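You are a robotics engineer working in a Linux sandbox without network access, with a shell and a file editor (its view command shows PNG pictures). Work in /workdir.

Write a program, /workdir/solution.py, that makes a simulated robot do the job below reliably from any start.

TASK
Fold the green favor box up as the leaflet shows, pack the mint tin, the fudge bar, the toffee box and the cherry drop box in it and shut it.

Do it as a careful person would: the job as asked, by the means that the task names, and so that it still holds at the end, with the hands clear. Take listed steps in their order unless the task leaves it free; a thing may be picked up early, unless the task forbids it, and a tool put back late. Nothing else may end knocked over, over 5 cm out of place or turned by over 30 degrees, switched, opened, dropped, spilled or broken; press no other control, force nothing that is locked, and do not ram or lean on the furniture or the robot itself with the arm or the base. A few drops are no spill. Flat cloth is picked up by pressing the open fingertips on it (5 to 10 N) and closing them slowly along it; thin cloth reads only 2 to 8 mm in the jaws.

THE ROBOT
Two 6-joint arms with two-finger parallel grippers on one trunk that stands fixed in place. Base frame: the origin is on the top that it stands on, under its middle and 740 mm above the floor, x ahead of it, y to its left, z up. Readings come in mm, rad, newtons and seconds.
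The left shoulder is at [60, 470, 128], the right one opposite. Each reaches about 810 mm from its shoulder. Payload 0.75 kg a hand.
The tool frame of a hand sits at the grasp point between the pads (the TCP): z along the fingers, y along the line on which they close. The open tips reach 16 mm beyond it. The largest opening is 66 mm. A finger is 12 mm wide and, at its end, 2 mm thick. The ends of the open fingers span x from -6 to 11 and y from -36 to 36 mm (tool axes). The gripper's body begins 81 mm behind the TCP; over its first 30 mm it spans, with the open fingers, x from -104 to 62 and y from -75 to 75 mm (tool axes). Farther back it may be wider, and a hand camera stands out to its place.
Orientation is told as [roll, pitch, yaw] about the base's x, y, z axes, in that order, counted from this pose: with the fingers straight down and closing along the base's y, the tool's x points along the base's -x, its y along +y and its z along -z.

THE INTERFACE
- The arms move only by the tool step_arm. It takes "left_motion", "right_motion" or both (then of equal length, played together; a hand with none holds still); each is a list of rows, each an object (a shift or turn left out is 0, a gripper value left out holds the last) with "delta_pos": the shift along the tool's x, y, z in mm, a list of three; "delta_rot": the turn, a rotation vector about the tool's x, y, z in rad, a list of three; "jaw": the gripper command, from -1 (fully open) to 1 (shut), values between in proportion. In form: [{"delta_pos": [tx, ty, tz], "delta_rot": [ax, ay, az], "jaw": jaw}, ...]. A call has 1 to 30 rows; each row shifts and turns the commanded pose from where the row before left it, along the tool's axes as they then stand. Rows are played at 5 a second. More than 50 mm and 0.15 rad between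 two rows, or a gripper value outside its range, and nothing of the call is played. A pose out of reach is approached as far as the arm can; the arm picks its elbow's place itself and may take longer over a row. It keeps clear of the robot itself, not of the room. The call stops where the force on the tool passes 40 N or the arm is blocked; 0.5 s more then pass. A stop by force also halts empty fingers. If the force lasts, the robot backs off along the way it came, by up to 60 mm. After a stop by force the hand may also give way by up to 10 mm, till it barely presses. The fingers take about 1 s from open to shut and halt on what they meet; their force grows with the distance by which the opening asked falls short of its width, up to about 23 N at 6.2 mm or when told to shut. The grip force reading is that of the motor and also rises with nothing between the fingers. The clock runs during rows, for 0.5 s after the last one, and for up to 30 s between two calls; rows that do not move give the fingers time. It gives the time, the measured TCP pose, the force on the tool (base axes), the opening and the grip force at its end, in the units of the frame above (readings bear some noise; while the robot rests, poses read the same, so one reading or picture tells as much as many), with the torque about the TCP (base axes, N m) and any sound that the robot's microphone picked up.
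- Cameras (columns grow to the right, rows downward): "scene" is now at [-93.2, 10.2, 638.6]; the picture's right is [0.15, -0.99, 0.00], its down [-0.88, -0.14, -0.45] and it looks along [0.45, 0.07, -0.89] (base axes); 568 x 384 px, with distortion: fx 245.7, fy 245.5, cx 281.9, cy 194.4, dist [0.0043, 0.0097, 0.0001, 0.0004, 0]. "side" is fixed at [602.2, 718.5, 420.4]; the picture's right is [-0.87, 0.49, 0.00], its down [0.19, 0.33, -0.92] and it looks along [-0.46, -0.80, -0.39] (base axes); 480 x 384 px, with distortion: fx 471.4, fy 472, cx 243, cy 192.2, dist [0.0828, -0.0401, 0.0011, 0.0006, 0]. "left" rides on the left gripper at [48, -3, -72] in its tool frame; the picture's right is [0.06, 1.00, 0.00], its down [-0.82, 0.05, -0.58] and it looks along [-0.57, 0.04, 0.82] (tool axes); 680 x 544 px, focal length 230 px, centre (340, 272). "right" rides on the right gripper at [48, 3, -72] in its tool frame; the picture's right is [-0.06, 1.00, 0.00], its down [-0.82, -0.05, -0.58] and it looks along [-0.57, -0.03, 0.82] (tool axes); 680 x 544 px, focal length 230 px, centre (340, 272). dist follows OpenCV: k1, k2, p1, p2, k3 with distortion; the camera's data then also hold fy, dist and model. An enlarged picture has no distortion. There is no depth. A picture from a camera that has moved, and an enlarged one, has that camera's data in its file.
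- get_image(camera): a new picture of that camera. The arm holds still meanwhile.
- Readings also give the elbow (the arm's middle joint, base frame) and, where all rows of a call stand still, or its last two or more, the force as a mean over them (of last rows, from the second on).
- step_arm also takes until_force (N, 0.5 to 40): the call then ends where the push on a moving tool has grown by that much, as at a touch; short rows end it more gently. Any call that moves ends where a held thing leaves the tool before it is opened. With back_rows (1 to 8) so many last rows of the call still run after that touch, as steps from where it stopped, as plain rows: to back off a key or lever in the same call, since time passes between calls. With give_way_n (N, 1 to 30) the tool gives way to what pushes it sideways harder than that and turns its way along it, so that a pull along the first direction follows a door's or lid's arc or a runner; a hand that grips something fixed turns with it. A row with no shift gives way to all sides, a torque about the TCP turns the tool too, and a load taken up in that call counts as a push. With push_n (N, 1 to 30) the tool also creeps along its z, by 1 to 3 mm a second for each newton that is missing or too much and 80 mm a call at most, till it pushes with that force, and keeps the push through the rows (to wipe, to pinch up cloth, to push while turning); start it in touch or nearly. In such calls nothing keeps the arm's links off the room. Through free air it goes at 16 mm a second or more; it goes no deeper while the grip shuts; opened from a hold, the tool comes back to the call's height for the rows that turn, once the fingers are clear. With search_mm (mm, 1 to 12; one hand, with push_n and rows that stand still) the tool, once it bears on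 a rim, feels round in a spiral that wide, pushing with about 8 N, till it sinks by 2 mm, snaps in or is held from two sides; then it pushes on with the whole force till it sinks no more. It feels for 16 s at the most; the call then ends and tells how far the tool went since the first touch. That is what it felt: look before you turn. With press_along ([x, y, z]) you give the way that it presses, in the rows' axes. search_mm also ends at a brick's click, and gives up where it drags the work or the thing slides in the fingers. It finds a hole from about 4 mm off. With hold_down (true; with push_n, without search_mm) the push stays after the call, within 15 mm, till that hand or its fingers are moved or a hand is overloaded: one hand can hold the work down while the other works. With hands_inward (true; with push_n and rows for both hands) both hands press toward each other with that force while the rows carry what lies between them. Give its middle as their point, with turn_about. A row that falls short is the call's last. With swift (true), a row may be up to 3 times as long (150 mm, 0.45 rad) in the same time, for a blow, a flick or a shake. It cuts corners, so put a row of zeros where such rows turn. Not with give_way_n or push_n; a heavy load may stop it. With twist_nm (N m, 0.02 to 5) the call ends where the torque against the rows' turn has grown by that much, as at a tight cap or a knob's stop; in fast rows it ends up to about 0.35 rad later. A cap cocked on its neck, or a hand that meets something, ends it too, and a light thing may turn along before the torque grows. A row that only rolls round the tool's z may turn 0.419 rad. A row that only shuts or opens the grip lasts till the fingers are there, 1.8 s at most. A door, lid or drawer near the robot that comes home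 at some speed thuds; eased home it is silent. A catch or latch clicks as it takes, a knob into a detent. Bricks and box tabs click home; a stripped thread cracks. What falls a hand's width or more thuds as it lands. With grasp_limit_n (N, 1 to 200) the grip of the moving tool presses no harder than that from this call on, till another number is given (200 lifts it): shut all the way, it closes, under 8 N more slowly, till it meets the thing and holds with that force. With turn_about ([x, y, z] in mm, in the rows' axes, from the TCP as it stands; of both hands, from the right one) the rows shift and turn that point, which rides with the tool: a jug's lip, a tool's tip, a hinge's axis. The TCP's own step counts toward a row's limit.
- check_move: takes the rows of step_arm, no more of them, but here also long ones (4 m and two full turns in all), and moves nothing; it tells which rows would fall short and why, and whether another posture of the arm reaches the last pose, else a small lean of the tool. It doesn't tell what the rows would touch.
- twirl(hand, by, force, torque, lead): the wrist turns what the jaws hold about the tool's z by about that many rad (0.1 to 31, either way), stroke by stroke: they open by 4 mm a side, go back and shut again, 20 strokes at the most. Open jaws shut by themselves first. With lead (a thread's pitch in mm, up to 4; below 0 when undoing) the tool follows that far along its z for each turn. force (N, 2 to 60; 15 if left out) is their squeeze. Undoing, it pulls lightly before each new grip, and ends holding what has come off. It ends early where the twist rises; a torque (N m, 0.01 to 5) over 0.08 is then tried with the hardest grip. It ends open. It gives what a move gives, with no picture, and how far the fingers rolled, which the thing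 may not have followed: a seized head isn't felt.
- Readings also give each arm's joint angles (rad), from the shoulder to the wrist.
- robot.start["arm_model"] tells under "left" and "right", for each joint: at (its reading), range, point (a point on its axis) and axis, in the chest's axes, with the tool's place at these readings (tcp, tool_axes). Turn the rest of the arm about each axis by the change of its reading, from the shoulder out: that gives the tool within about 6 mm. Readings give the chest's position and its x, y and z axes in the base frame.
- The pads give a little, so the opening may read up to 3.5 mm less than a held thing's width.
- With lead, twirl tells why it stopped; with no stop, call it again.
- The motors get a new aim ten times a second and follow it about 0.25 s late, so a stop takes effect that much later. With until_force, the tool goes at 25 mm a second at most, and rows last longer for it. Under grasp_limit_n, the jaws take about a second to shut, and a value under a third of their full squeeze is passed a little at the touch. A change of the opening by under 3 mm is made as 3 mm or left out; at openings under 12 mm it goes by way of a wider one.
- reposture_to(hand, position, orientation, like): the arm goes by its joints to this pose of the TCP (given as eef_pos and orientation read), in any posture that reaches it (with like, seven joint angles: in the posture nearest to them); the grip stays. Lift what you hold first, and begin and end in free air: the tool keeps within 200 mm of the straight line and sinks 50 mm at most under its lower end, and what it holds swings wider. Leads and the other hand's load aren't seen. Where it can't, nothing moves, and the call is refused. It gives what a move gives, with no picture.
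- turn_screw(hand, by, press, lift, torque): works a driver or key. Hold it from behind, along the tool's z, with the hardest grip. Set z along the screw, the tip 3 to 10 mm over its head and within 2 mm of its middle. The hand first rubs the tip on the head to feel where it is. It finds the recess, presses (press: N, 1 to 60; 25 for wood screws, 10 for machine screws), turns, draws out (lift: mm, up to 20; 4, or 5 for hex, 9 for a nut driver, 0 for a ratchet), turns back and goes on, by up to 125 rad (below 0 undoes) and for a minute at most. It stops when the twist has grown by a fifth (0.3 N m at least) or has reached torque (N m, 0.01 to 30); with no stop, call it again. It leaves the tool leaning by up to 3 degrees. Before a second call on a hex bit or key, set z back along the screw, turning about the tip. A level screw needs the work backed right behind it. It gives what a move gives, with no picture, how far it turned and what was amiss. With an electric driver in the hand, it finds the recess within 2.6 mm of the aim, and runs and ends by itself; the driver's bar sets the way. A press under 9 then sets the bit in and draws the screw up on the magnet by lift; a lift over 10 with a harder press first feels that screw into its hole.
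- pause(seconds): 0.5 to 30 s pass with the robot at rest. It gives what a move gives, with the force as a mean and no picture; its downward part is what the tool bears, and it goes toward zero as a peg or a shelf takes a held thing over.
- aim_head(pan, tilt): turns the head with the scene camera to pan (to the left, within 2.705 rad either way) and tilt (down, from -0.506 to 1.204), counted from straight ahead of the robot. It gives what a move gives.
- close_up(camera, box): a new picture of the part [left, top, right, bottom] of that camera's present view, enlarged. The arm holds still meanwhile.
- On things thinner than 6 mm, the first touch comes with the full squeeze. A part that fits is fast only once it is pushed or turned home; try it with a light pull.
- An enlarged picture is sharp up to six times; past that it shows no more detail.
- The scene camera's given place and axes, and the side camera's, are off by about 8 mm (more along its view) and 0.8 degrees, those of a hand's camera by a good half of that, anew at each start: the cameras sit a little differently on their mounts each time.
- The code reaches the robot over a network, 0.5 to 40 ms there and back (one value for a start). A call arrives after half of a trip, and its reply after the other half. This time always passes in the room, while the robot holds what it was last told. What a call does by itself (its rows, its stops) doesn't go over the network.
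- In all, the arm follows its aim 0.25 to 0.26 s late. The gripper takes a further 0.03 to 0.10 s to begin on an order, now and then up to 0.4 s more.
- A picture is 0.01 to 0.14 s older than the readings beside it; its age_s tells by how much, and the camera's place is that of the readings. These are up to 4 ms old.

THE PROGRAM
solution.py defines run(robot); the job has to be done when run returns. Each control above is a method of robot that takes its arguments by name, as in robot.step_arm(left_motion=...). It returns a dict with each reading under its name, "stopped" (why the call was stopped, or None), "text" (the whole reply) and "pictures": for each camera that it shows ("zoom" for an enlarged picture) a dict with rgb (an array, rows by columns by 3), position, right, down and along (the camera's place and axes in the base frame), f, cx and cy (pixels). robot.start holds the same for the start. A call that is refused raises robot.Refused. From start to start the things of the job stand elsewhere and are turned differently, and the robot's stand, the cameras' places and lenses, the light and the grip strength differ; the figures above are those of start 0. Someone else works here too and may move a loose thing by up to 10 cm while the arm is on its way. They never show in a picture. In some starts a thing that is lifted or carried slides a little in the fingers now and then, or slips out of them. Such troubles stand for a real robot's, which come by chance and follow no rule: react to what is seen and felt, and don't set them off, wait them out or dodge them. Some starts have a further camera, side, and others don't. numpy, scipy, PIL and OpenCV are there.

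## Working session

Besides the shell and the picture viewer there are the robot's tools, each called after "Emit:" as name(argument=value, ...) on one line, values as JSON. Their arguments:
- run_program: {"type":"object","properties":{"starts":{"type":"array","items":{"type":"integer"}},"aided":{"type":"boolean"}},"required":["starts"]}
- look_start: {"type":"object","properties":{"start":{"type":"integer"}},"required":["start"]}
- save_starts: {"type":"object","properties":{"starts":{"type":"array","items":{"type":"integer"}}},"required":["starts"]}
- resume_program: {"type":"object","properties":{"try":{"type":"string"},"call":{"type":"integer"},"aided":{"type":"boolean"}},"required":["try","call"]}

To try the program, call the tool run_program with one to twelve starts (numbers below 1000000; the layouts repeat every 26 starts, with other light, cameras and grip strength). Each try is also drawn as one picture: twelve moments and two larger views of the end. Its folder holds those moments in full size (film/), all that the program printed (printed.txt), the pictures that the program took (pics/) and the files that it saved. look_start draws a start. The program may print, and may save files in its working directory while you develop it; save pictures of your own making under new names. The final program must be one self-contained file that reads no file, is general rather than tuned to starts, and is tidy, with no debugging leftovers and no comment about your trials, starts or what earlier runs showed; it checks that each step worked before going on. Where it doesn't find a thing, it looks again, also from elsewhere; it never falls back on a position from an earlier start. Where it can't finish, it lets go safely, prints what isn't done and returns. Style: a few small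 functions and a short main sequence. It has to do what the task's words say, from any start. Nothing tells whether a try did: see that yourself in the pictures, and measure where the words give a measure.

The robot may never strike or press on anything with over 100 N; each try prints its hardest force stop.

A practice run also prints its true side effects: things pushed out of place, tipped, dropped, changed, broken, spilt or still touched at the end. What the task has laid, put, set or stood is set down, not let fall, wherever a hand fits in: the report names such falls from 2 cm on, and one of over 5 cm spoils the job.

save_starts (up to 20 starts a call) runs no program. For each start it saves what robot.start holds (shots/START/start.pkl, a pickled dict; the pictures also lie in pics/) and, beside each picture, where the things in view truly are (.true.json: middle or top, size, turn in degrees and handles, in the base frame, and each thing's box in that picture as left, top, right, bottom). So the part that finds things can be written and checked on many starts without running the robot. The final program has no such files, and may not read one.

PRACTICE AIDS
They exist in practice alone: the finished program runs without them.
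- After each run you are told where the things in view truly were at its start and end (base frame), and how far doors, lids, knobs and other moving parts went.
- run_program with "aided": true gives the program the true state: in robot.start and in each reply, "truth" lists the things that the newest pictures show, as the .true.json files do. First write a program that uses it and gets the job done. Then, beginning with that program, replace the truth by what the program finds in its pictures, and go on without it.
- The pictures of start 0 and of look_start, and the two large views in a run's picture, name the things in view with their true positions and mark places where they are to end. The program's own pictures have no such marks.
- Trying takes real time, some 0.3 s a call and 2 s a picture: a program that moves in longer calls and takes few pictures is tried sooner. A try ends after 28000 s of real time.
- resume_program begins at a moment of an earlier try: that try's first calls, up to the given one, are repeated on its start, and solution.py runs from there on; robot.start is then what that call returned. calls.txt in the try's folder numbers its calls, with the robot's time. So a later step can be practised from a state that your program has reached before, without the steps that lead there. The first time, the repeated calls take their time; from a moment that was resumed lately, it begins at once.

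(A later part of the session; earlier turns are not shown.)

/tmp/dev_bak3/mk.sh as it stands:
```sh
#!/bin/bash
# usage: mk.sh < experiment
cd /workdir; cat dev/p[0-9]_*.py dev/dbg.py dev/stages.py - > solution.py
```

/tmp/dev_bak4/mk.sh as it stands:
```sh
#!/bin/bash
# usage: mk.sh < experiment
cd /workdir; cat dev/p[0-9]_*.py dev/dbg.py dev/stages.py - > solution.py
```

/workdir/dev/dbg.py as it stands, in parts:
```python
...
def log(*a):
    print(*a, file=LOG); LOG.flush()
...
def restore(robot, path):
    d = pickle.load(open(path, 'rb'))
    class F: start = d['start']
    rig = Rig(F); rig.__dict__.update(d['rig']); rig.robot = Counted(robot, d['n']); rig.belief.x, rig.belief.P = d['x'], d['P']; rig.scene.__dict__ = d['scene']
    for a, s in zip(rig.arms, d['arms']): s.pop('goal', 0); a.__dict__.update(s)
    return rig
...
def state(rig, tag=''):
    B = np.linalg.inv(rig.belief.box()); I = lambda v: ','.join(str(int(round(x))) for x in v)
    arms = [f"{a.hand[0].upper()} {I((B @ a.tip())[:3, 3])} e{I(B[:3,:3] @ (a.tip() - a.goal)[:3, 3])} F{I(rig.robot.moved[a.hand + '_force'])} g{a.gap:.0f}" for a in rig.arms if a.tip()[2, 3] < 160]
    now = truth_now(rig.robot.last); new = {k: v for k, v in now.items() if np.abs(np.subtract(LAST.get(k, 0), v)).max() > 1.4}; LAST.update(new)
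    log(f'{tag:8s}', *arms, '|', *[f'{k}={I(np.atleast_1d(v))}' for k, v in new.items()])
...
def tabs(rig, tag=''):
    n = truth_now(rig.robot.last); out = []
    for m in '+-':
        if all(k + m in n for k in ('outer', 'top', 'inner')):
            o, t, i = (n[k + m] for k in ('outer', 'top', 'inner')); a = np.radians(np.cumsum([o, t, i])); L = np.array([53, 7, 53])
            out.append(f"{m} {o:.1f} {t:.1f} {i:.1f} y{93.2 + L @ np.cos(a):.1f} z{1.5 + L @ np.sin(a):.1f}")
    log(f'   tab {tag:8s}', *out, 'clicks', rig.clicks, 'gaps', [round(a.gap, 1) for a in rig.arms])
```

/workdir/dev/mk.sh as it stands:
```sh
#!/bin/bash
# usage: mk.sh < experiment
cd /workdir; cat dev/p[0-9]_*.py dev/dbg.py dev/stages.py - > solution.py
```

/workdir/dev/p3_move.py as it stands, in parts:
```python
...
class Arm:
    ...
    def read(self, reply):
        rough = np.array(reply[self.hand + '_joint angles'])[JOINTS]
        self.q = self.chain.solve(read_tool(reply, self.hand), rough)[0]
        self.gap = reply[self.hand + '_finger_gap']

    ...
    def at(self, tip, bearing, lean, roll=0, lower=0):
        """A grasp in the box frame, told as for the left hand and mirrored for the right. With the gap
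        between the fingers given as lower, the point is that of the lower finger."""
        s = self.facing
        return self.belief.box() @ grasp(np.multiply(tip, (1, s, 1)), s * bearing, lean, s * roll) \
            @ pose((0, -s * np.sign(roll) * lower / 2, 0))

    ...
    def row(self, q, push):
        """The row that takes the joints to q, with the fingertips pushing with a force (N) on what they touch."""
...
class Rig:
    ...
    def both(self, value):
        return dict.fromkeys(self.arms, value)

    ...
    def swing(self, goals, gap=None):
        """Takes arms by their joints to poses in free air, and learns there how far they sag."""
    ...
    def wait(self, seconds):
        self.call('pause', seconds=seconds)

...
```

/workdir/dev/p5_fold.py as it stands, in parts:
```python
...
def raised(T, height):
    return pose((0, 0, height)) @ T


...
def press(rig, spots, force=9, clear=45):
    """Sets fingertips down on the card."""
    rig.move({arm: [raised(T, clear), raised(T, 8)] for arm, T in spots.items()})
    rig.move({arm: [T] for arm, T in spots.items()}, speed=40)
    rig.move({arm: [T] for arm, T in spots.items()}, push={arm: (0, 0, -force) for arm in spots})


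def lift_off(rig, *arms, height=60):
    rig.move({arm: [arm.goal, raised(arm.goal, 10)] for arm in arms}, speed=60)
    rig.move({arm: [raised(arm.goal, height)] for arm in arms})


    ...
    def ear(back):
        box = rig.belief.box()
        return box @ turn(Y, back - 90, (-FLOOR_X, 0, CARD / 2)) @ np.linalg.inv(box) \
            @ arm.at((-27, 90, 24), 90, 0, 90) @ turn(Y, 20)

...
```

```bash
cd /workdir && grep -n -B9 -A3 "^STOP" runs/085_start1029/log.txt | cut -c1-190; echo; grep -n -E "tab |SOUND|## (sides|locked)|top[+-]=" runs/085_start1029/log.txt | cut -c1-175 | tail -24; echo; grep -n -B6 -A2 "^STOP" runs/085_start1013/log.txt | cut -c1-230; grep -n "def lock_sides" -B1 -A40 dev/p5_fold.py
```

```text
113-rest     L 57,-47,25 e-1,-1,-3 F1,0,4 g2 R -22,130,83 e-2,2,0 F0,0,-4 g0 | back ear+=88
114-front ear+ L 56,-49,25 e-2,-2,-3 F2,-1,3 g2 R 31,55,20 e-2,-2,2 F-1,-3,1 g0 | front ear+=158 back=83
115-rest     L 56,-49,25 e-2,-2,-3 F2,0,4 g2 R 17,121,86 e-2,-1,0 F1,0,-4 g0 | front ear+=92
116-let go   L 58,-66,96 e-3,-1,1 F-1,0,-4 g40 R 17,121,87 e-3,-1,1 F1,2,-4 g0 |
117-held     L 57,-65,98 e-4,0,3 F0,-2,-4 g40 R 54,50,26 e-1,2,-2 F3,8,0 g2 | front=87
118-look [92.4] 0.4 [ 238.3    2.6 -181.9] {}
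119-  CLOSE {('l', 'wing-'): (-5, 'f-', '9/12')}
120-back ear- L -33,-55,19 e-1,2,1 F-2,6,1 g0 R 61,52,28 e0,3,0 F2,3,0 g2 | back ear-=156
121-rest     L -21,-128,83 e-1,0,0 F0,0,-5 g0 R 61,52,28 e0,2,0 F2,3,-1 g2 | back ear-=91
122:STOP stopped in row 7 (left hand): the force on the tool passed its limit at 43 N (the readings are from after the stop); the commanded pose is now the measured one
123-TROUBLE a move was stopped: stopped in row 7 (left hand): the force on the tool passed its limit at 43 N (the readings are from after the stop); the commanded pose is now the measured on
124-trouble  L 65,-120,41 e0,0,0 F2,0,8 g0 R 57,53,29 e0,0,0 F2,-3,2 g2 | box=247,-3,3,-185,1 front ear-=-19 outer-=2
125-look [93.1] 0.52 [ 237.     4.2 -183. ] {'back': 81, 'lid': -40}
--
140-ear      L -27,-92,21 e2,-2,-5 F-1,-4,5 g2 R 57,50,29 e1,2,1 F3,6,1 g2 | box=236,7,2,-181,1 back ear-=88
141-upright  L -23,-92,17 e2,-2,-4 F1,-3,3 g2 R 57,49,29 e2,1,1 F2,5,0 g2 |
142-righted  L 5,-90,85 e0,0,0 F0,0,-4 g40 R 57,49,30 e2,1,2 F0,3,0 g2 |
143-lifted   L 13,-222,7 e1,0,0 F1,-3,2 g0 R 56,54,44 e0,3,-1 F2,8,-2 g2 | box=238,4,17,-182,7 front=83 outer+=2 back=89
144-up       L 12,-102,71 e0,-1,-1 F-3,8,1 g47 R 56,52,28 e1,4,0 F-2,-8,5 g2 | box=237,4,2,-182,0 inner-=6 top-=7 outer-=90 front=88 back ear-=90
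145-down     L 11,-73,39 e-1,0,2 F-4,8,2 g48 R 56,52,28 e1,4,0 F-2,-8,4 g2 | top-=98 inner-=10
146-gap 44   L 11,-73,22 e-1,1,3 F-2,6,2 g44 R 56,52,28 e1,4,0 F-2,-6,6 g2 | inner-=34
147-gap 40   L 12,-76,9 e0,0,2 F1,-4,3 g41 R 56,51,28 e1,3,0 F-2,-4,3 g2 | inner-=48
148-gap 30   L 12,-81,5 e0,0,-2 F3,-9,-2 g30 R 56,50,28 e1,2,0 F0,-3,3 g2 | box=237,6,2,-182,0 inner-=60
149:STOP stopped in row 1 (left hand): the held thing left the tool; the commanded pose is now the measured one
150-gap 22   L 12,-86,7 e0,-1,-1 F0,-2,-5 g22 R 56,50,28 e0,0,0 F1,1,0 g2 | outer-=89 inner-=93 top-=76
151-gap 14   L 12,-88,8 e0,1,1 F2,-10,0 g15 R 56,50,28 e0,-1,0 F1,2,1 g2 | inner-=101 top-=72
152-   tab shut     - 90.0 70.1 110.1 y86.8 z3.9 clicks 0 gaps [8.4, 1.9]
153-seated   L 11,-90,10 e-1,0,2 F3,-8,-3 g8 R 56,50,28 e0,0,0 F0,2,0 g2 | inner-=109
154-   tab          - 89.9 71.3 108.9 y86.8 z3.8 clicks 0 gaps [8.0, 1.9]
155-lifted   L 9,-93,14 e-3,-2,1 F4,-7,-2 g8 R 16,223,6 e3,1,-1 F3,1,-5 g0 | box=239,9,15,-182,4
156-up       L 10,-93,8 e-2,-3,0 F-2,6,-1 g8 R 10,103,74 e-2,1,1 F-3,-5,0 g48 | box=239,10,3,-182,0 inner-=107 inner+=6 top+=7 outer+=89
157-down     L 10,-93,8 e-2,-3,0 F-1,5,0 g8 R 10,73,40 e-2,0,3 F-2,-7,2 g48 | top+=97 inner+=10 outer+=90 back ear+=90
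158-gap 44   L 10,-93,8 e-2,-3,0 F-1,4,0 g8 R 11,73,23 e-1,-1,4 F-2,-6,2 g44 | inner+=37
159-gap 40   L 10,-92,8 e-2,-2,0 F-2,3,1 g8 R 11,75,9 e-1,-1,2 F0,3,4 g41 | inner+=50 front ear+=91
160-gap 30   L 12,-91,8 e0,-1,0 F-1,0,1 g8 R 13,80,7 e1,-1,0 F3,11,-4 g30 | box=237,7,3,-182,0 inner+=62 outer+=89
161:STOP stopped in row 1 (right hand): the held thing left the tool; the commanded pose is now the measured one
162-gap 22   L 13,-88,9 e1,1,0 F0,-4,1 g8 R 13,84,9 e1,-1,2 F-3,-1,0 g22 | box=236,5,5,-182,1 inner+=83 top+=84
163:STOP stopped in row 1 (right hand): the held thing left the tool; the commanded pose is now the measured one
164-gap 14   L 13,-89,9 e0,0,0 F-1,0,-1 g8 R 13,89,8 e1,0,1 F-3,-5,1 g14 | box=236,6,3,-182,0 inner+=109 top+=70
165-   tab shut     + 89.9 71.6 108.6 y86.7 z3.7 - 90.0 72.4 107.8 y86.7 z3.6 clicks 0 gaps [8.0, 8.4]
166-seated   L 13,-89,9 e1,0,0 F0,-1,0 g8 R 13,90,9 e1,0,1 F2,9,-2 g8 | top+=72

144:up       L 12,-102,71 e0,-1,-1 F-3,8,1 g47 R 56,52,28 e1,4,0 F-2,-8,5 g2 | box=237,4,2,-182,0 inner-=6 top-=7 outer-=90 front=88 back ear-=90
145:down     L 11,-73,39 e-1,0,2 F-4,8,2 g48 R 56,52,28 e1,4,0 F-2,-8,4 g2 | top-=98 inner-=10
150:gap 22   L 12,-86,7 e0,-1,-1 F0,-2,-5 g22 R 56,50,28 e0,0,0 F1,1,0 g2 | outer-=89 inner-=93 top-=76
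151:gap 14   L 12,-88,8 e0,1,1 F2,-10,0 g15 R 56,50,28 e0,-1,0 F1,2,1 g2 | inner-=101 top-=72
152:   tab shut     - 90.0 70.1 110.1 y86.8 z3.9 clicks 0 gaps [8.4, 1.9]
154:   tab          - 89.9 71.3 108.9 y86.8 z3.8 clicks 0 gaps [8.0, 1.9]
156:up       L 10,-93,8 e-2,-3,0 F-2,6,-1 g8 R 10,103,74 e-2,1,1 F-3,-5,0 g48 | box=239,10,3,-182,0 inner-=107 inner+=6 top+=7 outer+=89
157:down     L 10,-93,8 e-2,-3,0 F-1,5,0 g8 R 10,73,40 e-2,0,3 F-2,-7,2 g48 | top+=97 inner+=10 outer+=90 back ear+=90
162:gap 22   L 13,-88,9 e1,1,0 F0,-4,1 g8 R 13,84,9 e1,-1,2 F-3,-1,0 g22 | box=236,5,5,-182,1 inner+=83 top+=84
164:gap 14   L 13,-89,9 e0,0,0 F-1,0,-1 g8 R 13,89,8 e1,0,1 F-3,-5,1 g14 | box=236,6,3,-182,0 inner+=109 top+=70
165:   tab shut     + 89.9 71.6 108.6 y86.7 z3.7 - 90.0 72.4 107.8 y86.7 z3.6 clicks 0 gaps [8.0, 8.4]
166:seated   L 13,-89,9 e1,0,0 F0,-1,0 g8 R 13,90,9 e1,0,1 F2,9,-2 g8 | top+=72
167:   tab          + 89.9 72.3 107.9 y86.7 z3.6 - 89.9 72.7 107.5 y86.7 z3.6 clicks 0 gaps [8.0, 8.0]
169:## sides | top-=74 top+=74 inner-=105
171:   tab shut     + 89.7 76.0 104.4 y86.8 z3.2 - 89.8 75.7 104.6 y86.7 z3.3 clicks 0 gaps [8.4, 8.4]
172:  SOUND ['heard: click, click, click, click']
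173:seated   L 11,-90,9 e-1,0,1 F3,-10,-2 g8 R 13,89,9 e1,-1,1 F2,8,-1 g8 | inner-=102 inner+=102 top+=79 top-=78
174:   tab          + 89.7 78.9 101.6 y86.8 z2.9 - 89.7 78.1 102.3 y86.7 z3.0 clicks 4 gaps [8.4, 8.4]
176:pressed  L 4,-90,56 e-2,-1,0 F1,-2,14 g44 R 6,89,55 e0,0,-1 F4,8,19 g44 | top-=81 top+=90 inner-=98 inner+=90
177:   tab lifted   + 89.5 89.5 89.7 y85.5 z1.6 - 89.5 81.9 97.2 y85.4 z2.6 clicks 4 gaps [44.1, 44.1]
178:## locked |

98-lifted   L 11,-222,6 e-1,0,-1 F2,-2,-3 g0 R 54,54,42 e-1,3,-4 F2,7,-1 g2 | box=235,0,15,-181,7 front=81 outer+=2 back=89
99-up       L 10,-101,72 e-2,1,0 F-3,7,1 g48 R 53,51,26 e-2,3,-2 F-2,-8,7 g2 | box=237,0,2,-181,0 inner-=6 top-=8 front=86 outer-=90 front ear-=90 back ear-=90 outer+=1
100-down     L 10,-71,41 e-2,2,4 F-2,6,0 g48 R 53,51,26 e-3,3,-2 F0,-7,6 g2 | top-=96 inner-=10 back=87
101-gap 44   L 10,-72,25 e-2,2,7 F-2,7,2 g44 R 53,51,26 e-3,3,-2 F-2,-6,6 g2 | inner-=33 top-=98 outer-=89
102-gap 40   L 10,-74,13 e-2,2,5 F-1,-1,7 g38 R 53,51,26 e-3,3,-2 F-1,-7,8 g2 | inner-=48
103-gap 30   L 11,-80,8 e-1,1,0 F4,-9,-3 g29 R 53,51,26 e-2,3,-2 F-1,-4,5 g2 | inner-=61
104:STOP stopped in row 1 (left hand): the held thing left the tool; the commanded pose is now the measured one
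105-gap 22   L 12,-83,9 e0,2,2 F-3,7,1 g23 R 53,50,26 e0,0,0 F1,0,-1 g2 | box=237,2,2,-181,0 inner-=83 top-=82
106-gap 14   L 12,-87,9 e0,2,2 F3,-9,1 g15 R 53,50,26 e0,0,0 F0,3,-1 g2 | inner-=99 top-=74
--
109-seated   L 13,-89,9 e1,1,1 F4,-7,-1 g8 R 53,50,26 e0,0,0 F0,1,0 g2 | inner-=101 top-=80
110-   tab          - 89.6 79.7 100.7 y86.7 z2.8 clicks 2 gaps [8.5, 2.0]
111-lifted   L 13,-92,11 e1,-1,-1 F3,-7,-2 g8 R 12,222,8 e0,0,1 F-4,-1,3 g0 | box=236,5,10,-180,4
112-up       L 10,-93,9 e-2,-3,1 F-1,7,4 g8 R 12,102,72 e0,0,0 F-3,-5,1 g48 | box=237,5,2,-181,0 inner+=6 top+=7 outer+=90
113-down     L 10,-92,9 e-2,-2,1 F-1,6,6 g8 R 11,71,40 e-1,-2,3 F-2,-7,1 g48 | top+=98 inner+=9
114-gap 44   L 10,-92,9 e-2,-2,1 F-2,5,4 g8 R 12,71,21 e0,-3,2 F-3,-7,2 g44 | inner+=36
115:STOP stopped in row 2 (right hand): the held thing left the tool; the commanded pose is now the measured one
116-gap 40   L 10,-92,9 e0,0,0 F0,-1,0 g8 R 12,75,9 e0,-1,2 F0,2,2 g41 | inner+=49
117-gap 30   L 11,-92,9 e0,0,0 F0,-1,0 g8 R 13,79,8 e1,-2,1 F3,10,-2 g29 | inner+=60
118:STOP stopped in row 1 (right hand): the held thing left the tool; the commanded pose is now the measured one
119-gap 22   L 11,-91,9 e0,0,0 F-1,0,-1 g8 R 12,83,9 e0,-2,2 F-4,-5,1 g22 | inner+=83 outer+=89 top+=83
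120:STOP stopped in row 1 (right hand): the held thing left the tool; the commanded pose is now the measured one
121-gap 14   L 11,-92,9 e0,0,0 F0,-2,0 g8 R 13,90,6 e1,1,-1 F0,2,1 g14 | inner+=99 top+=80
122-  SOUND ['heard: click, click']
--
147-   at None
148-NOT DONE
149-  survey mint  0.93 [ 156.8 -398.4   54.1] err [ 0.8 -0.4  5.1]
150-touch 0 25
151-  hover mint  0.96 [ 153.6 -399.    48.9] err [-2.4 -1.  -0.1]
152-  SHORT ["right hand out of reach, approached as far as the arm can: row 1 (row 1: the arm would meet the robot's body; short by 8.0 mm and 0.0 rad)"]
153:STOP the pose is out of reach
154-TROUBLE a move was stopped: the pose is out of reach
155-trouble  R 74,399,61 e0,0,0 F0,0,3 g16 |
345-
346:def lock_sides(rig):
347-    """Presses the rolled walls home."""
348-    if not tabs_have_clicked(rig):
349-        straddle(rig, *rig.arms)
350-        let_go(rig, *rig.arms, gap=30)
351-    spots = {arm: arm.at((6, 89, 56), 90, 0, 180) for arm in rig.arms}
352-    rig.swing({arm: raised(T, 40) for arm, T in spots.items()}, gap=rig.both(44))
353-    press(rig, spots, 12, clear=20)
354-    rig.wait(2); state(rig, 'pressed')
355-    lift_off(rig, *rig.arms, height=40); tabs(rig, 'lifted')
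356-
357-
358-def tabs_have_clicked(rig):
359-    return rig.clicks >= 4
```

```bash
cd /workdir && grep -n "^def press" -A16 dev/p5_fold.py; grep -n "^def crease_ear\|^def fold_ear" -A26 dev/p5_fold.py | head -80; grep -E "CKPT (back|sides|locked)" runs/085_start1029/log.txt; cat > tmp/exp.py <<'E'
def experiment(robot):
    rig = restore(robot, '/workdir/runs/085_start1029/ck_locked.pkl')
    for y, f in ((89, 12), (86.5, 12), (86.5, 20)):
        spots = {arm: arm.at((6, y, 56), 90, 0, 180) for arm in rig.arms}
        rig.swing({arm: raised(T, 40) for arm, T in spots.items()}, gap=rig.both(44))
        press(rig, spots, f, clear=20)
        rig.wait(2); state(rig, 'pressed'); tabs(rig, 'pressed')
        lift_off(rig, *rig.arms, height=40); tabs(rig, f'{y} {f}')
E
dev/mk.sh < tmp/exp.py
```

```text
27:def press(rig, spots, force=9, clear=45):
28-    """Sets fingertips down on the card."""
29-    rig.move({arm: [raised(T, clear), raised(T, 8)] for arm, T in spots.items()})
30-    rig.move({arm: [T] for arm, T in spots.items()}, speed=40)
31-    rig.move({arm: [T] for arm, T in spots.items()}, push={arm: (0, 0, -force) for arm in spots})
32-
33-
34-def lift_off(rig, *arms, height=60):
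35-    rig.move({arm: [arm.goal, raised(arm.goal, 10)] for arm in arms}, speed=60)
36-    rig.move({arm: [raised(arm.goal, height)] for arm in arms})
37-
38-
39-def stand_by(rig, *arms):
40-    """Takes hands aside, out of the head's sight of the box."""
41-    rig.swing({arm: grasp((290, 300 * arm.side, 170), -45 * arm.side + 180, 5) for arm in arms})
42-
43-
224:def fold_ear(rig, arm, wall):
225-    """Sweeps an ear inward, far enough that it springs back to square."""
226-    name = own(arm, wall + ' ear')
227-    end = 1 if wall == 'front' else -1
228-
229-    def finger(angle, radius=39):
230-        ear = panel_poses({**rig.belief.angles(), name: angle})[name]
231-        x, y, _ = apply(ear, (end * 76, arm.facing * (90 + radius), -7))
232-        if wall == 'front':
233-            return arm.at((x, abs(y), 18), 105, 20, 165)
234-        bearing, lean = (np.interp(angle, (55, 90, 125, 160), v) for v in ((90, 90, 55, 35), (40, 24, 15, 18)))
235-        return arm.at((x, abs(y), 18), bearing, lean, 290 - bearing)
236-
237-    start = rig.belief[name][0] - 18
238-    outside = finger(start, 39 if wall == 'front' else 64)
239-    rig.swing({arm: raised(backed(outside, 45), 30)}, gap={arm: 0})
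240-    rig.move({arm: [backed(outside, 45), outside, finger(start)]})
241-    rig.move({arm: [finger(angle) for angle in np.linspace(start, 158, 10)[1:]]}, speed=70)
242-    rig.wait(5); full(rig, name)
243-    rig.move({arm: [finger(angle) for angle in (140, 115, 90, 70)]})
244-    rig.move({arm: [backed(arm.goal, 30), raised(backed(arm.goal, 30), 40)]}); full(rig, 'rest')
245-    expect(rig, 3, {name: 88})
246-
247-
248:def fold_ears(rig):
249-    """Draws the box back from the edge and folds the ears that are still out."""
250-    for arm, other in (rig.arms[::-1], rig.arms):
251-        hold_front(rig, other); state(rig, 'held')
252-        shift = pose((*(HOME[:2] - rig.belief['box'][:2]), 0))
253-        if np.linalg.norm(shift[:3, 3]) > 10:
254-            rig.move({other: [raised(shift @ other.goal, 1), shift @ other.goal]}, speed=70)
255-            rig.belief.x[rig.belief.index['box'][:2]] = HOME[:2]; state(rig, 'slid')
256-        look(rig)
257-        for wall in ('back', 'front'):
258-            if rig.belief[own(arm, wall + ' ear')] < 45:
259-                fold_ear(rig, arm, wall)
260-        let_go(rig, other); state(rig, 'let go')
261-
262-
263-def ears_are_in(rig):
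264-    ears = {name: 88 for name in NAMES if 'ear' in name}
265-    look(rig, {'back': 84, 'lid': -42})
266-    angles = look(rig, ears, spread=50)
267-    expect(rig, 3, {name: 88 for name in ears if angles[name] > 45})
268-    return min(angles[name] for name in ears) > 45
269-
270-
271-def right_back(rig, arm):
272-    """Draws the back wall upright again by an ear: the inner walls roll over only between upright walls."""
273-    def ear(back):
274-        box = rig.belief.box()
CKPT back call 247 t 363.8
CKPT sides call 380 t 604.7
CKPT locked call 394 t 637.7
```

```bash
cd /workdir && python3 - <<'E'
import glob,re,numpy as np
out=[]
for f in sorted(glob.glob('runs/0[5-8]*/log.txt')):
    cur={}; row={}
    for l in open(f):
        for k,v in re.findall(r'((?:front|back) ear[+-])=(-?\d+)',l.split('|')[-1]):
            v=int(v)
            if v>45 and k not in row: row[k]=cur.get(k,0)
            cur[k]=v
    if len(row)==4 and 'cal 0' in open(f).read(300): out.append((f[5:-8],row))
for k in ('front ear+','front ear-','back ear+','back ear-'): print(k,sorted(r[k] for _,r in out))
E
grep -n "front ear-" runs/085_start1029/log.txt | sed 's/ L .*|/ |/' | cut -c1-170 | head; grep -n "ear" dev/p5_fold.py | sed -n 1,14p | cut -c1-150
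```

```text
front ear+ [-42, -41, -40, -32, -30, -29, -27, -24, -23, -20, -19, -18, -18, -18, -18, -17, -17, -17, -17, -17, -17, -16, -16, -16, -15, -15, -13, -13, -13, -13, -12, -11, -10, -10, -10, -10, -10, -9, -7, -1, -1, -1, -1, -1]
front ear- [-42, -41, -32, -30, -29, -27, -24, -24, -23, -20, -19, -18, -18, -18, -18, -17, -17, -17, -17, -17, -17, -16, -16, -16, -15, -15, -13, -13, -13, -13, -12, -11, -10, -10, -10, -10, -10, -9, -7, -1, -1, -1, -1, -1]
back ear+ [-45, -44, -42, -42, -42, -42, -42, -41, -41, -41, -41, -41, -41, -41, -40, -40, -40, -40, -40, -40, -40, -40, -40, -40, -40, -39, -39, -39, -39, -39, -39, -38, -38, -38, -38, -38, -38, -38, -37, -33, -32, -30, -30, -26]
back ear- [-45, -44, -42, -42, -42, -42, -42, -41, -41, -41, -41, -41, -41, -41, -40, -40, -40, -40, -40, -40, -40, -40, -40, -40, -40, -39, -39, -39, -39, -39, -39, -38, -38, -38, -38, -38, -38, -38, -37, -33, -32, -30, -30, -26]
77:over     | box=270,1,2,-2,0 front=141 front ear-=-10 front ear+=-10
78:look [96.1 96.1 96.2] 0.55 [262.6   0.3  -1.3] {'front': -21, 'front ear+': 18, 'front ear-': 16}
81:over     | front=148 front ear-=-29 front ear+=-29
82:look [96.2 96.2 95.8] 0.64 [261.7   2.4  -1.3] {'front': 95, 'front ear+': -41, 'front ear-': -41}
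83:## front | box=269,3,2,-2,0 front ear-=-40 front ear+=-40
124:trouble  | box=247,-3,3,-185,1 front ear-=-19 outer-=2
126:look [94.] 0.55 [ 237.1    4.1 -183. ] {'front ear+': 88, 'back ear+': 96, 'front ear-': -24, 'back ear-': 98}
128:held     | box=245,6,2,-183,0 front ear-=-24 outer-=0 back=81
133:front ear- | front ear-=155
134:rest     | front ear-=90
27:def press(rig, spots, force=9, clear=45):
29:    rig.move({arm: [raised(T, clear), raised(T, 8)] for arm, T in spots.items()})
77:            fits.append((view.search_box(), belief.x, belief.P))
88:def near(rig, x, yaw, within):
89:    """Whether the box stands straight ahead at this distance and bearing."""
106:        if near(rig, rig.edge - OVERHANG, 0, 4):
118:    return near(rig, rig.edge - OVERHANG, 0, 5)
143:    guesses = ({'front': wall, 'front ear+': ear, 'front ear-': ear} for wall, ear in ((90, -20), (45, 0), (0, 0)))
172:    return near(rig, rig.edge - OVERHANG - 4, -180, 10)
196:        rig.wait(2); state(rig, f'bear {force:.0f}')
206:    guesses = ({'back': wall, 'lid': lid, 'back ear+': ear, 'back ear-': ear}
207:               for wall, lid, ear in ((90, -42, -30), (45, 0, 0), (0, 0, 0)))
224:def fold_ear(rig, arm, wall):
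225:    """Sweeps an ear inward, far enough that it springs back to square."""
```

Emit:
resume_program(try="085_start1029", call=394, aided=true)

```text
start 1029: the program ran to its end; ended at 672 s after 21 calls; force stops 1, the hardest at 43 N; side effects: none; picture: runs/086_start1029/film.png
truly, at the start (base frame, mm): green favor box middle [195.0, -5.0, 2.0], turned 80.0 degrees; mint tin middle [272.0, -215.0, 9.0], turned 153.0 degrees; green favor box inside top [192.0, -4.0, 3.0], turned 80.0 degrees; fudge bar middle [155.0, -314.0, 9.0], turned 8.0 degrees; toffee box middle [312.0, 154.0, 9.0], turned 130.0 degrees; cherry drop box middle [275.0, 250.0, 9.0], turned 166.0 degrees; green favor box right front ear middle [292.0, 94.0, 2.0], turned to -0.0 degrees (shut 90.0, open 0.0); green favor box left front ear middle [255.0, -130.0, 2.0], turned to -0.0 degrees (shut 90.0, open 0.0); green favor box right wall top middle [220.0, 143.0, 2.0], turned to 0.0 degrees (shut 90.0, open 0.0); green favor box right outer wall middle [215.0, 114.0, 2.0], turned to -0.0 degrees (shut 90.0, open 0.0); green favor box right inner wall middle [225.0, 172.0, 2.0], turned to 0.0 degrees (shut 90.0, open 0.0); green favor box front wall middle [275.0, -18.0, 2.0], turned to 0.0 degrees (shut 90.0, open 0.0); green favor box left outer wall middle [176.0, -123.0, 2.0], turned to -0.0 degrees (shut 90.0, open 0.0); green favor box left wall top middle [171.0, -153.0, 2.0], turned to -0.0 degrees (shut 90.0, open 0.0); green favor box left inner wall middle [166.0, -181.0, 2.0], turned to -0.0 degrees (shut 90.0, open 0.0); green favor box right back ear middle [136.0, 120.0, 2.0], turned to 0.0 degrees (shut 90.0, open 0.0)
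truly, at the end (base frame, mm): green favor box middle [234.0, 7.0, 2.0], turned -92.0 degrees; mint tin middle [301.0, -271.0, 9.0], turned 89.0 degrees; green favor box inside top [238.0, 7.0, 3.0], turned -92.0 degrees; fudge bar middle [151.0, -280.0, 9.0], turned 89.0 degrees; toffee box middle [301.0, 445.0, 9.0], turned 90.0 degrees; cherry drop box middle [302.0, 342.0, 9.0], turned -91.0 degrees; green favor box left wall top middle [237.0, 97.0, 54.0], turned to 91.7 degrees (shut 90.0, open 0.0); green favor box right wall top middle [231.0, -83.0, 54.0], turned to 91.5 degrees (shut 90.0, open 0.0); green favor box left inner wall middle [237.0, 93.0, 28.0], turned to 87.6 degrees (shut 90.0, open 0.0); green favor box left outer wall middle [237.0, 100.0, 28.0], turned to 89.5 degrees (shut 90.0, open 0.0); green favor box right inner wall middle [232.0, -79.0, 28.0], turned to 87.7 degrees (shut 90.0, open 0.0); green favor box right outer wall middle [231.0, -87.0, 28.0], turned to 89.5 degrees (shut 90.0, open 0.0); green favor box left lid wing middle [328.0, 105.0, 94.0], turned to 0.0 degrees (shut 90.0, open 0.0); green favor box left front ear middle [206.0, 98.0, 27.0], turned to 89.5 degrees (shut 90.0, open 0.0); green favor box right front ear middle [201.0, -82.0, 27.0], turned to 89.5 degrees (shut 90.0, open 0.0); green favor box left back ear middle [268.0, 96.0, 27.0], turned to 89.5 degrees (shut 90.0, open 0.0)
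truly, parts that move: green favor box right front ear turns from 90 (shut) to 0 (open) degrees: -0 at the start, -72.1 to 157.8 on the way, 89.5 at the end; green favor box left front ear turns from 90 (shut) to 0 (open) degrees: -0 at the start, -72.1 to 156.1 on the way, 89.5 at the end; green favor box right wall top turns from 90 (shut) to 0 (open) degrees: 0 at the start, 0 to 98.6 on the way, 91.5 at the end; green favor box right outer wall turns from 90 (shut) to 0 (open) degrees: -0 at the start, -0 to 90.5 on the way, 89.5 at the end; green favor box right inner wall turns from 90 (shut) to 0 (open) degrees: 0 at the start, 0 to 108.7 on the way, 87.7 at the end; green favor box front wall turns from 90 (shut) to 0 (open) degrees: 0 at the start, 0 to 158.9 on the way, 87.8 at the end; green favor box left outer wall turns from 90 (shut) to 0 (open) degrees: -0 at the start, -0.1 to 90.5 on the way, 89.5 at the end; green favor box left wall top turns from 90 (shut) to 0 (open) degrees: -0 at the start, -0 to 99.3 on the way, 91.7 at the end
```

```bash
cd /workdir && cut -c1-150 runs/086_start1029/log.txt; sed -n 120,146p dev/p5_fold.py; sed -n 204,222p dev/p5_fold.py; grep -E "^look" runs/085_start1029/log.txt | sed -n 4,9p | cut -c1-150
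```

```text
pressed  L 6,-91,55 e0,-2,-1 F2,-4,17 g44 R 7,90,56 e1,1,0 F2,3,14 g44 | box=235,7,2,-182,0 mint =301,-271,9,89 fudge=151,-280,9,89 toffe=301,445,9,90
   tab pressed  + 89.4 90.3 89.0 y85.6 z1.5 - 89.4 89.2 90.0 y85.5 z1.7 clicks 4 gaps [44.1, 43.7]
   tab 89 12    + 89.5 90.3 88.9 y85.5 z1.5 - 89.5 89.3 90.0 y85.6 z1.7 clicks 4 gaps [44.1, 44.1]
pressed  L 6,-88,55 e0,-2,-1 F3,-4,20 g44 R 7,87,55 e1,1,-1 F4,8,20 g44 |
   tab pressed  + 89.5 91.1 88.9 y86.2 z1.4 - 89.7 90.4 89.9 y86.5 z1.5 clicks 4 gaps [44.5, 44.1]
   tab 86.5 12  + 89.5 90.3 89.0 y85.6 z1.5 - 89.5 89.5 89.7 y85.5 z1.6 clicks 4 gaps [44.1, 44.1]
pressed  L 6,-88,55 e1,-1,-1 F4,-11,26 g44 R 8,86,55 e2,0,-1 F4,11,25 g44 | top-=92 inner-=88
   tab pressed  + 89.3 91.5 87.7 y85.5 z1.4 - 89.4 91.7 87.6 y85.6 z1.4 clicks 4 gaps [44.5, 43.7]
   tab 86.5 20  + 89.5 91.5 87.7 y85.5 z1.4 - 89.5 91.7 87.6 y85.6 z1.4 clicks 4 gaps [44.1, 44.1]

def raise_front(rig):
    """Folds the front wall up with a finger from under its overhang, and past upright so that it stays."""
    left, right = rig.arms

    def finger(radius, angle):
        x, z = polar((FLOOR_X, CARD / 2), radius, angle)
        return right.at((x, 35, z), 52, 50 - 0.2 * max(0, angle - 90))

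    hold = left.at((-35, 0, 3.5), 110, 35)
    rig.swing({left: raised(hold, 50), right: raised(finger(85, 0), 60)}, gap={left: OPEN, right: 0})
    press(rig, {left: hold})
    look(rig)
    rig.move({right: [finger(85, 10), finger(78, -12)]})
    rig.move({right: [finger(50, -17)]}, speed=40)
    rig.move({right: [finger(46, angle) for angle in np.linspace(-10, 165, 15)]}, speed=60)
    state(rig, 'over')
    rig.wait(18)
    rig.move({right: [finger(46, angle) for angle in (150, 130, 110, 90)] + [finger(90, 70)]})
    lift_off(rig, left, right, height=90)


def front_stands(rig):
    guesses = ({'front': wall, 'front ear+': ear, 'front ear-': ear} for wall, ear in ((90, -20), (45, 0), (0, 0)))
    return look(rig, *guesses)['front'] > 78



def back_stands(rig):
    guesses = ({'back': wall, 'lid': lid, 'back ear+': ear, 'back ear-': ear}
               for wall, lid, ear in ((90, -42, -30), (45, 0, 0), (0, 0, 0)))
    return look(rig, *guesses)['back'] > 75


def hold_front(rig, arm):
    """Pinches the front wall, holding it upright and the box on the table."""
    x = apply(panel_poses(rig.belief.angles())['front'], (92, 0, CARD / 2))[0]
    over = arm.at((x, 48, 28), 90, 15, 180)
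    box = rig.belief.box()
    hold = box @ turn(Y, 2.5, (FLOOR_X, 0, 0)) @ np.linalg.inv(box) @ arm.at((FLOOR_X, 48, 28), 90, 15, 180)
    rig.swing({arm: backed(over, 60)}, gap={arm: 40})
    rig.move({arm: [over]}, speed=80)
    rig.settle(arm, within=1.5)
    rig.move({arm: [hold]}, speed=10, gap={arm: 0})
    expect(rig, 2, {'front': 88})

look [96.4] 0.57 [264.8  -0.2   0. ] {}
look [92.2] 0.57 [264.7   0.5  -0.1] {}
look [96.1 96.1 96.2] 0.55 [262.6   0.3  -1.3] {'front': -21, 'front ear+': 18, 'front ear-': 16}
look [93.1] 0.55 [262.5   1.1  -1.3] {}
look [96.2 96.2 95.8] 0.64 [261.7   2.4  -1.3] {'front': 95, 'front ear+': -41, 'front ear-': -41}
look [94.6] 0.32 [ 265.4    1.2 -179.8] {}
```

```bash
cd /workdir; ls dev; grep -n "def lock_sides" -A45 dev/p5_fold.py; grep -n "def fold_ear" -A60 dev/p5_fold.py
```

```text
base0.py
cal1.py
cal2.py
col.py
dbg.py
degrade.py
dry.py
ed.py
ends.py
final.py
flat.py
fr1.py
inject.py
last.sh
layouts.py
lg.sh
mk.sh
off.py
off1.py
old_p5.txt
p1_model.py
p2_see.py
p3_move.py
p4_cal.py
p5_fold.py
p6_pack.py
p7_lid.py
p8_run.py
rect.py
sheet.py
stages.py
sum.sh
tab.py
tip1.py
tip2.py
undef.py
346:def lock_sides(rig):
347-    """Presses the rolled walls home."""
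348-    if not tabs_have_clicked(rig):
349-        straddle(rig, *rig.arms)
350-        let_go(rig, *rig.arms, gap=30)
351-    spots = {arm: arm.at((6, 89, 56), 90, 0, 180) for arm in rig.arms}
352-    rig.swing({arm: raised(T, 40) for arm, T in spots.items()}, gap=rig.both(44))
353-    press(rig, spots, 12, clear=20)
354-    rig.wait(2); state(rig, 'pressed')
355-    lift_off(rig, *rig.arms, height=40); tabs(rig, 'lifted')
356-
357-
358-def tabs_have_clicked(rig):
359-    return rig.clicks >= 4
224:def fold_ear(rig, arm, wall):
225-    """Sweeps an ear inward, far enough that it springs back to square."""
226-    name = own(arm, wall + ' ear')
227-    end = 1 if wall == 'front' else -1
228-
229-    def finger(angle, radius=39):
230-        ear = panel_poses({**rig.belief.angles(), name: angle})[name]
231-        x, y, _ = apply(ear, (end * 76, arm.facing * (90 + radius), -7))
232-        if wall == 'front':
233-            return arm.at((x, abs(y), 18), 105, 20, 165)
234-        bearing, lean = (np.interp(angle, (55, 90, 125, 160), v) for v in ((90, 90, 55, 35), (40, 24, 15, 18)))
235-        return arm.at((x, abs(y), 18), bearing, lean, 290 - bearing)
236-
237-    start = rig.belief[name][0] - 18
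238-    outside = finger(start, 39 if wall == 'front' else 64)
239-    rig.swing({arm: raised(backed(outside, 45), 30)}, gap={arm: 0})
240-    rig.move({arm: [backed(outside, 45), outside, finger(start)]})
241-    rig.move({arm: [finger(angle) for angle in np.linspace(start, 158, 10)[1:]]}, speed=70)
242-    rig.wait(5); full(rig, name)
243-    rig.move({arm: [finger(angle) for angle in (140, 115, 90, 70)]})
244-    rig.move({arm: [backed(arm.goal, 30), raised(backed(arm.goal, 30), 40)]}); full(rig, 'rest')
245-    expect(rig, 3, {name: 88})
246-
247-
248:def fold_ears(rig):
249-    """Draws the box back from the edge and folds the ears that are still out."""
250-    for arm, other in (rig.arms[::-1], rig.arms):
251-        hold_front(rig, other); state(rig, 'held')
252-        shift = pose((*(HOME[:2] - rig.belief['box'][:2]), 0))
253-        if np.linalg.norm(shift[:3, 3]) > 10:
254-            rig.move({other: [raised(shift @ other.goal, 1), shift @ other.goal]}, speed=70)
255-            rig.belief.x[rig.belief.index['box'][:2]] = HOME[:2]; state(rig, 'slid')
256-        look(rig)
257-        for wall in ('back', 'front'):
258-            if rig.belief[own(arm, wall + ' ear')] < 45:
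259-                fold_ear(rig, arm, wall)
260-        let_go(rig, other); state(rig, 'let go')
261-
262-
263-def ears_are_in(rig):
264-    ears = {name: 88 for name in NAMES if 'ear' in name}
265-    look(rig, {'back': 84, 'lid': -42})
266-    angles = look(rig, ears, spread=50)
267-    expect(rig, 3, {name: 88 for name in ears if angles[name] > 45})
268-    return min(angles[name] for name in ears) > 45
269-
270-
271-def right_back(rig, arm):
272-    """Draws the back wall upright again by an ear: the inner walls roll over only between upright walls."""
273-    def ear(back):
274-        box = rig.belief.box()
275-        return box @ turn(Y, back - 90, (-FLOOR_X, 0, CARD / 2)) @ np.linalg.inv(box) \
276-            @ arm.at((-27, 90, 24), 90, 0, 90) @ turn(Y, 20)
277-
278-    rig.swing({arm: backed(ear(84), 65)}, gap={arm: 40})
279-    rig.move({arm: [ear(84)]}, speed=80)
280-    rig.grip({arm: 0}); full(rig, 'ear')
281-    rig.move({arm: [ear(95)]}, speed=30, push={arm: -3 * Z}); full(rig, 'upright')
282-    let_go(rig, arm); full(rig, 'righted')
283-    expect(rig, 2, {'back': 88})
284-
285-
286-def astride(arm, y, z, lean=48, gap=0):
287-    return arm.at((12, y, z), 90, lean, -90, gap)
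288-
289-
290-def roll_side(rig, arm, other, heel):
291-    """Raises an outer wall and rolls its inner wall over the ears. The other hand holds the box, and tilts
292-    it about its far end, the heel, to let a finger under the card."""
293-    rig.swing({arm: astride(arm, 228, 60)}, gap={arm: 0})
294-    rig.move({arm: [astride(arm, 222, 7)]}, speed=80)
295-    rig.settle(arm, within=1.5)
296-    box, hold = rig.belief.box(), other.goal
297-    tilted = box @ turn(X, 5 * arm.facing, (0, -heel * arm.facing, 0)) @ np.linalg.inv(box) @ hold
298-    rig.move({other: [raised(tilted, 4)]}, speed=30); full(rig, 'lifted')
299-    rig.move({arm: [astride(arm, 188, 8)]}, speed=50)
300-    rig.move({other: [hold], arm: [astride(arm, 185, 20)]}, speed=30, push={other: -4 * Z})
301-    rig.move({arm: [astride(arm, 176, 42)]}, speed=60)
302-    rig.grip({arm: 48})
303-    rig.move({arm: [astride(arm, *polar((FLOOR_Y, 1.5), 89, a), 48, -48) for a in (55, 70, 85, 95)]}, speed=70); full(rig, 'up')
304-    way = (103, 48, 48), (98, 38, 45), (97, 36, 28), (97, 33, 10)
305-    rig.move({arm: [astride(arm, y, z, lean, 48) for y, z, lean in way]}, speed=60); full(rig, 'down')
306-    for gap, z in ((44, 18), (40, 7), (30, 7), (22, 7), (14, 7)):
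307-        rig.move({arm: [astride(arm, 96, z, 1, gap)]}, speed=40, gap={arm: gap}); state(rig, f'gap {gap}')
308-    seat_tabs(rig, arm)
```

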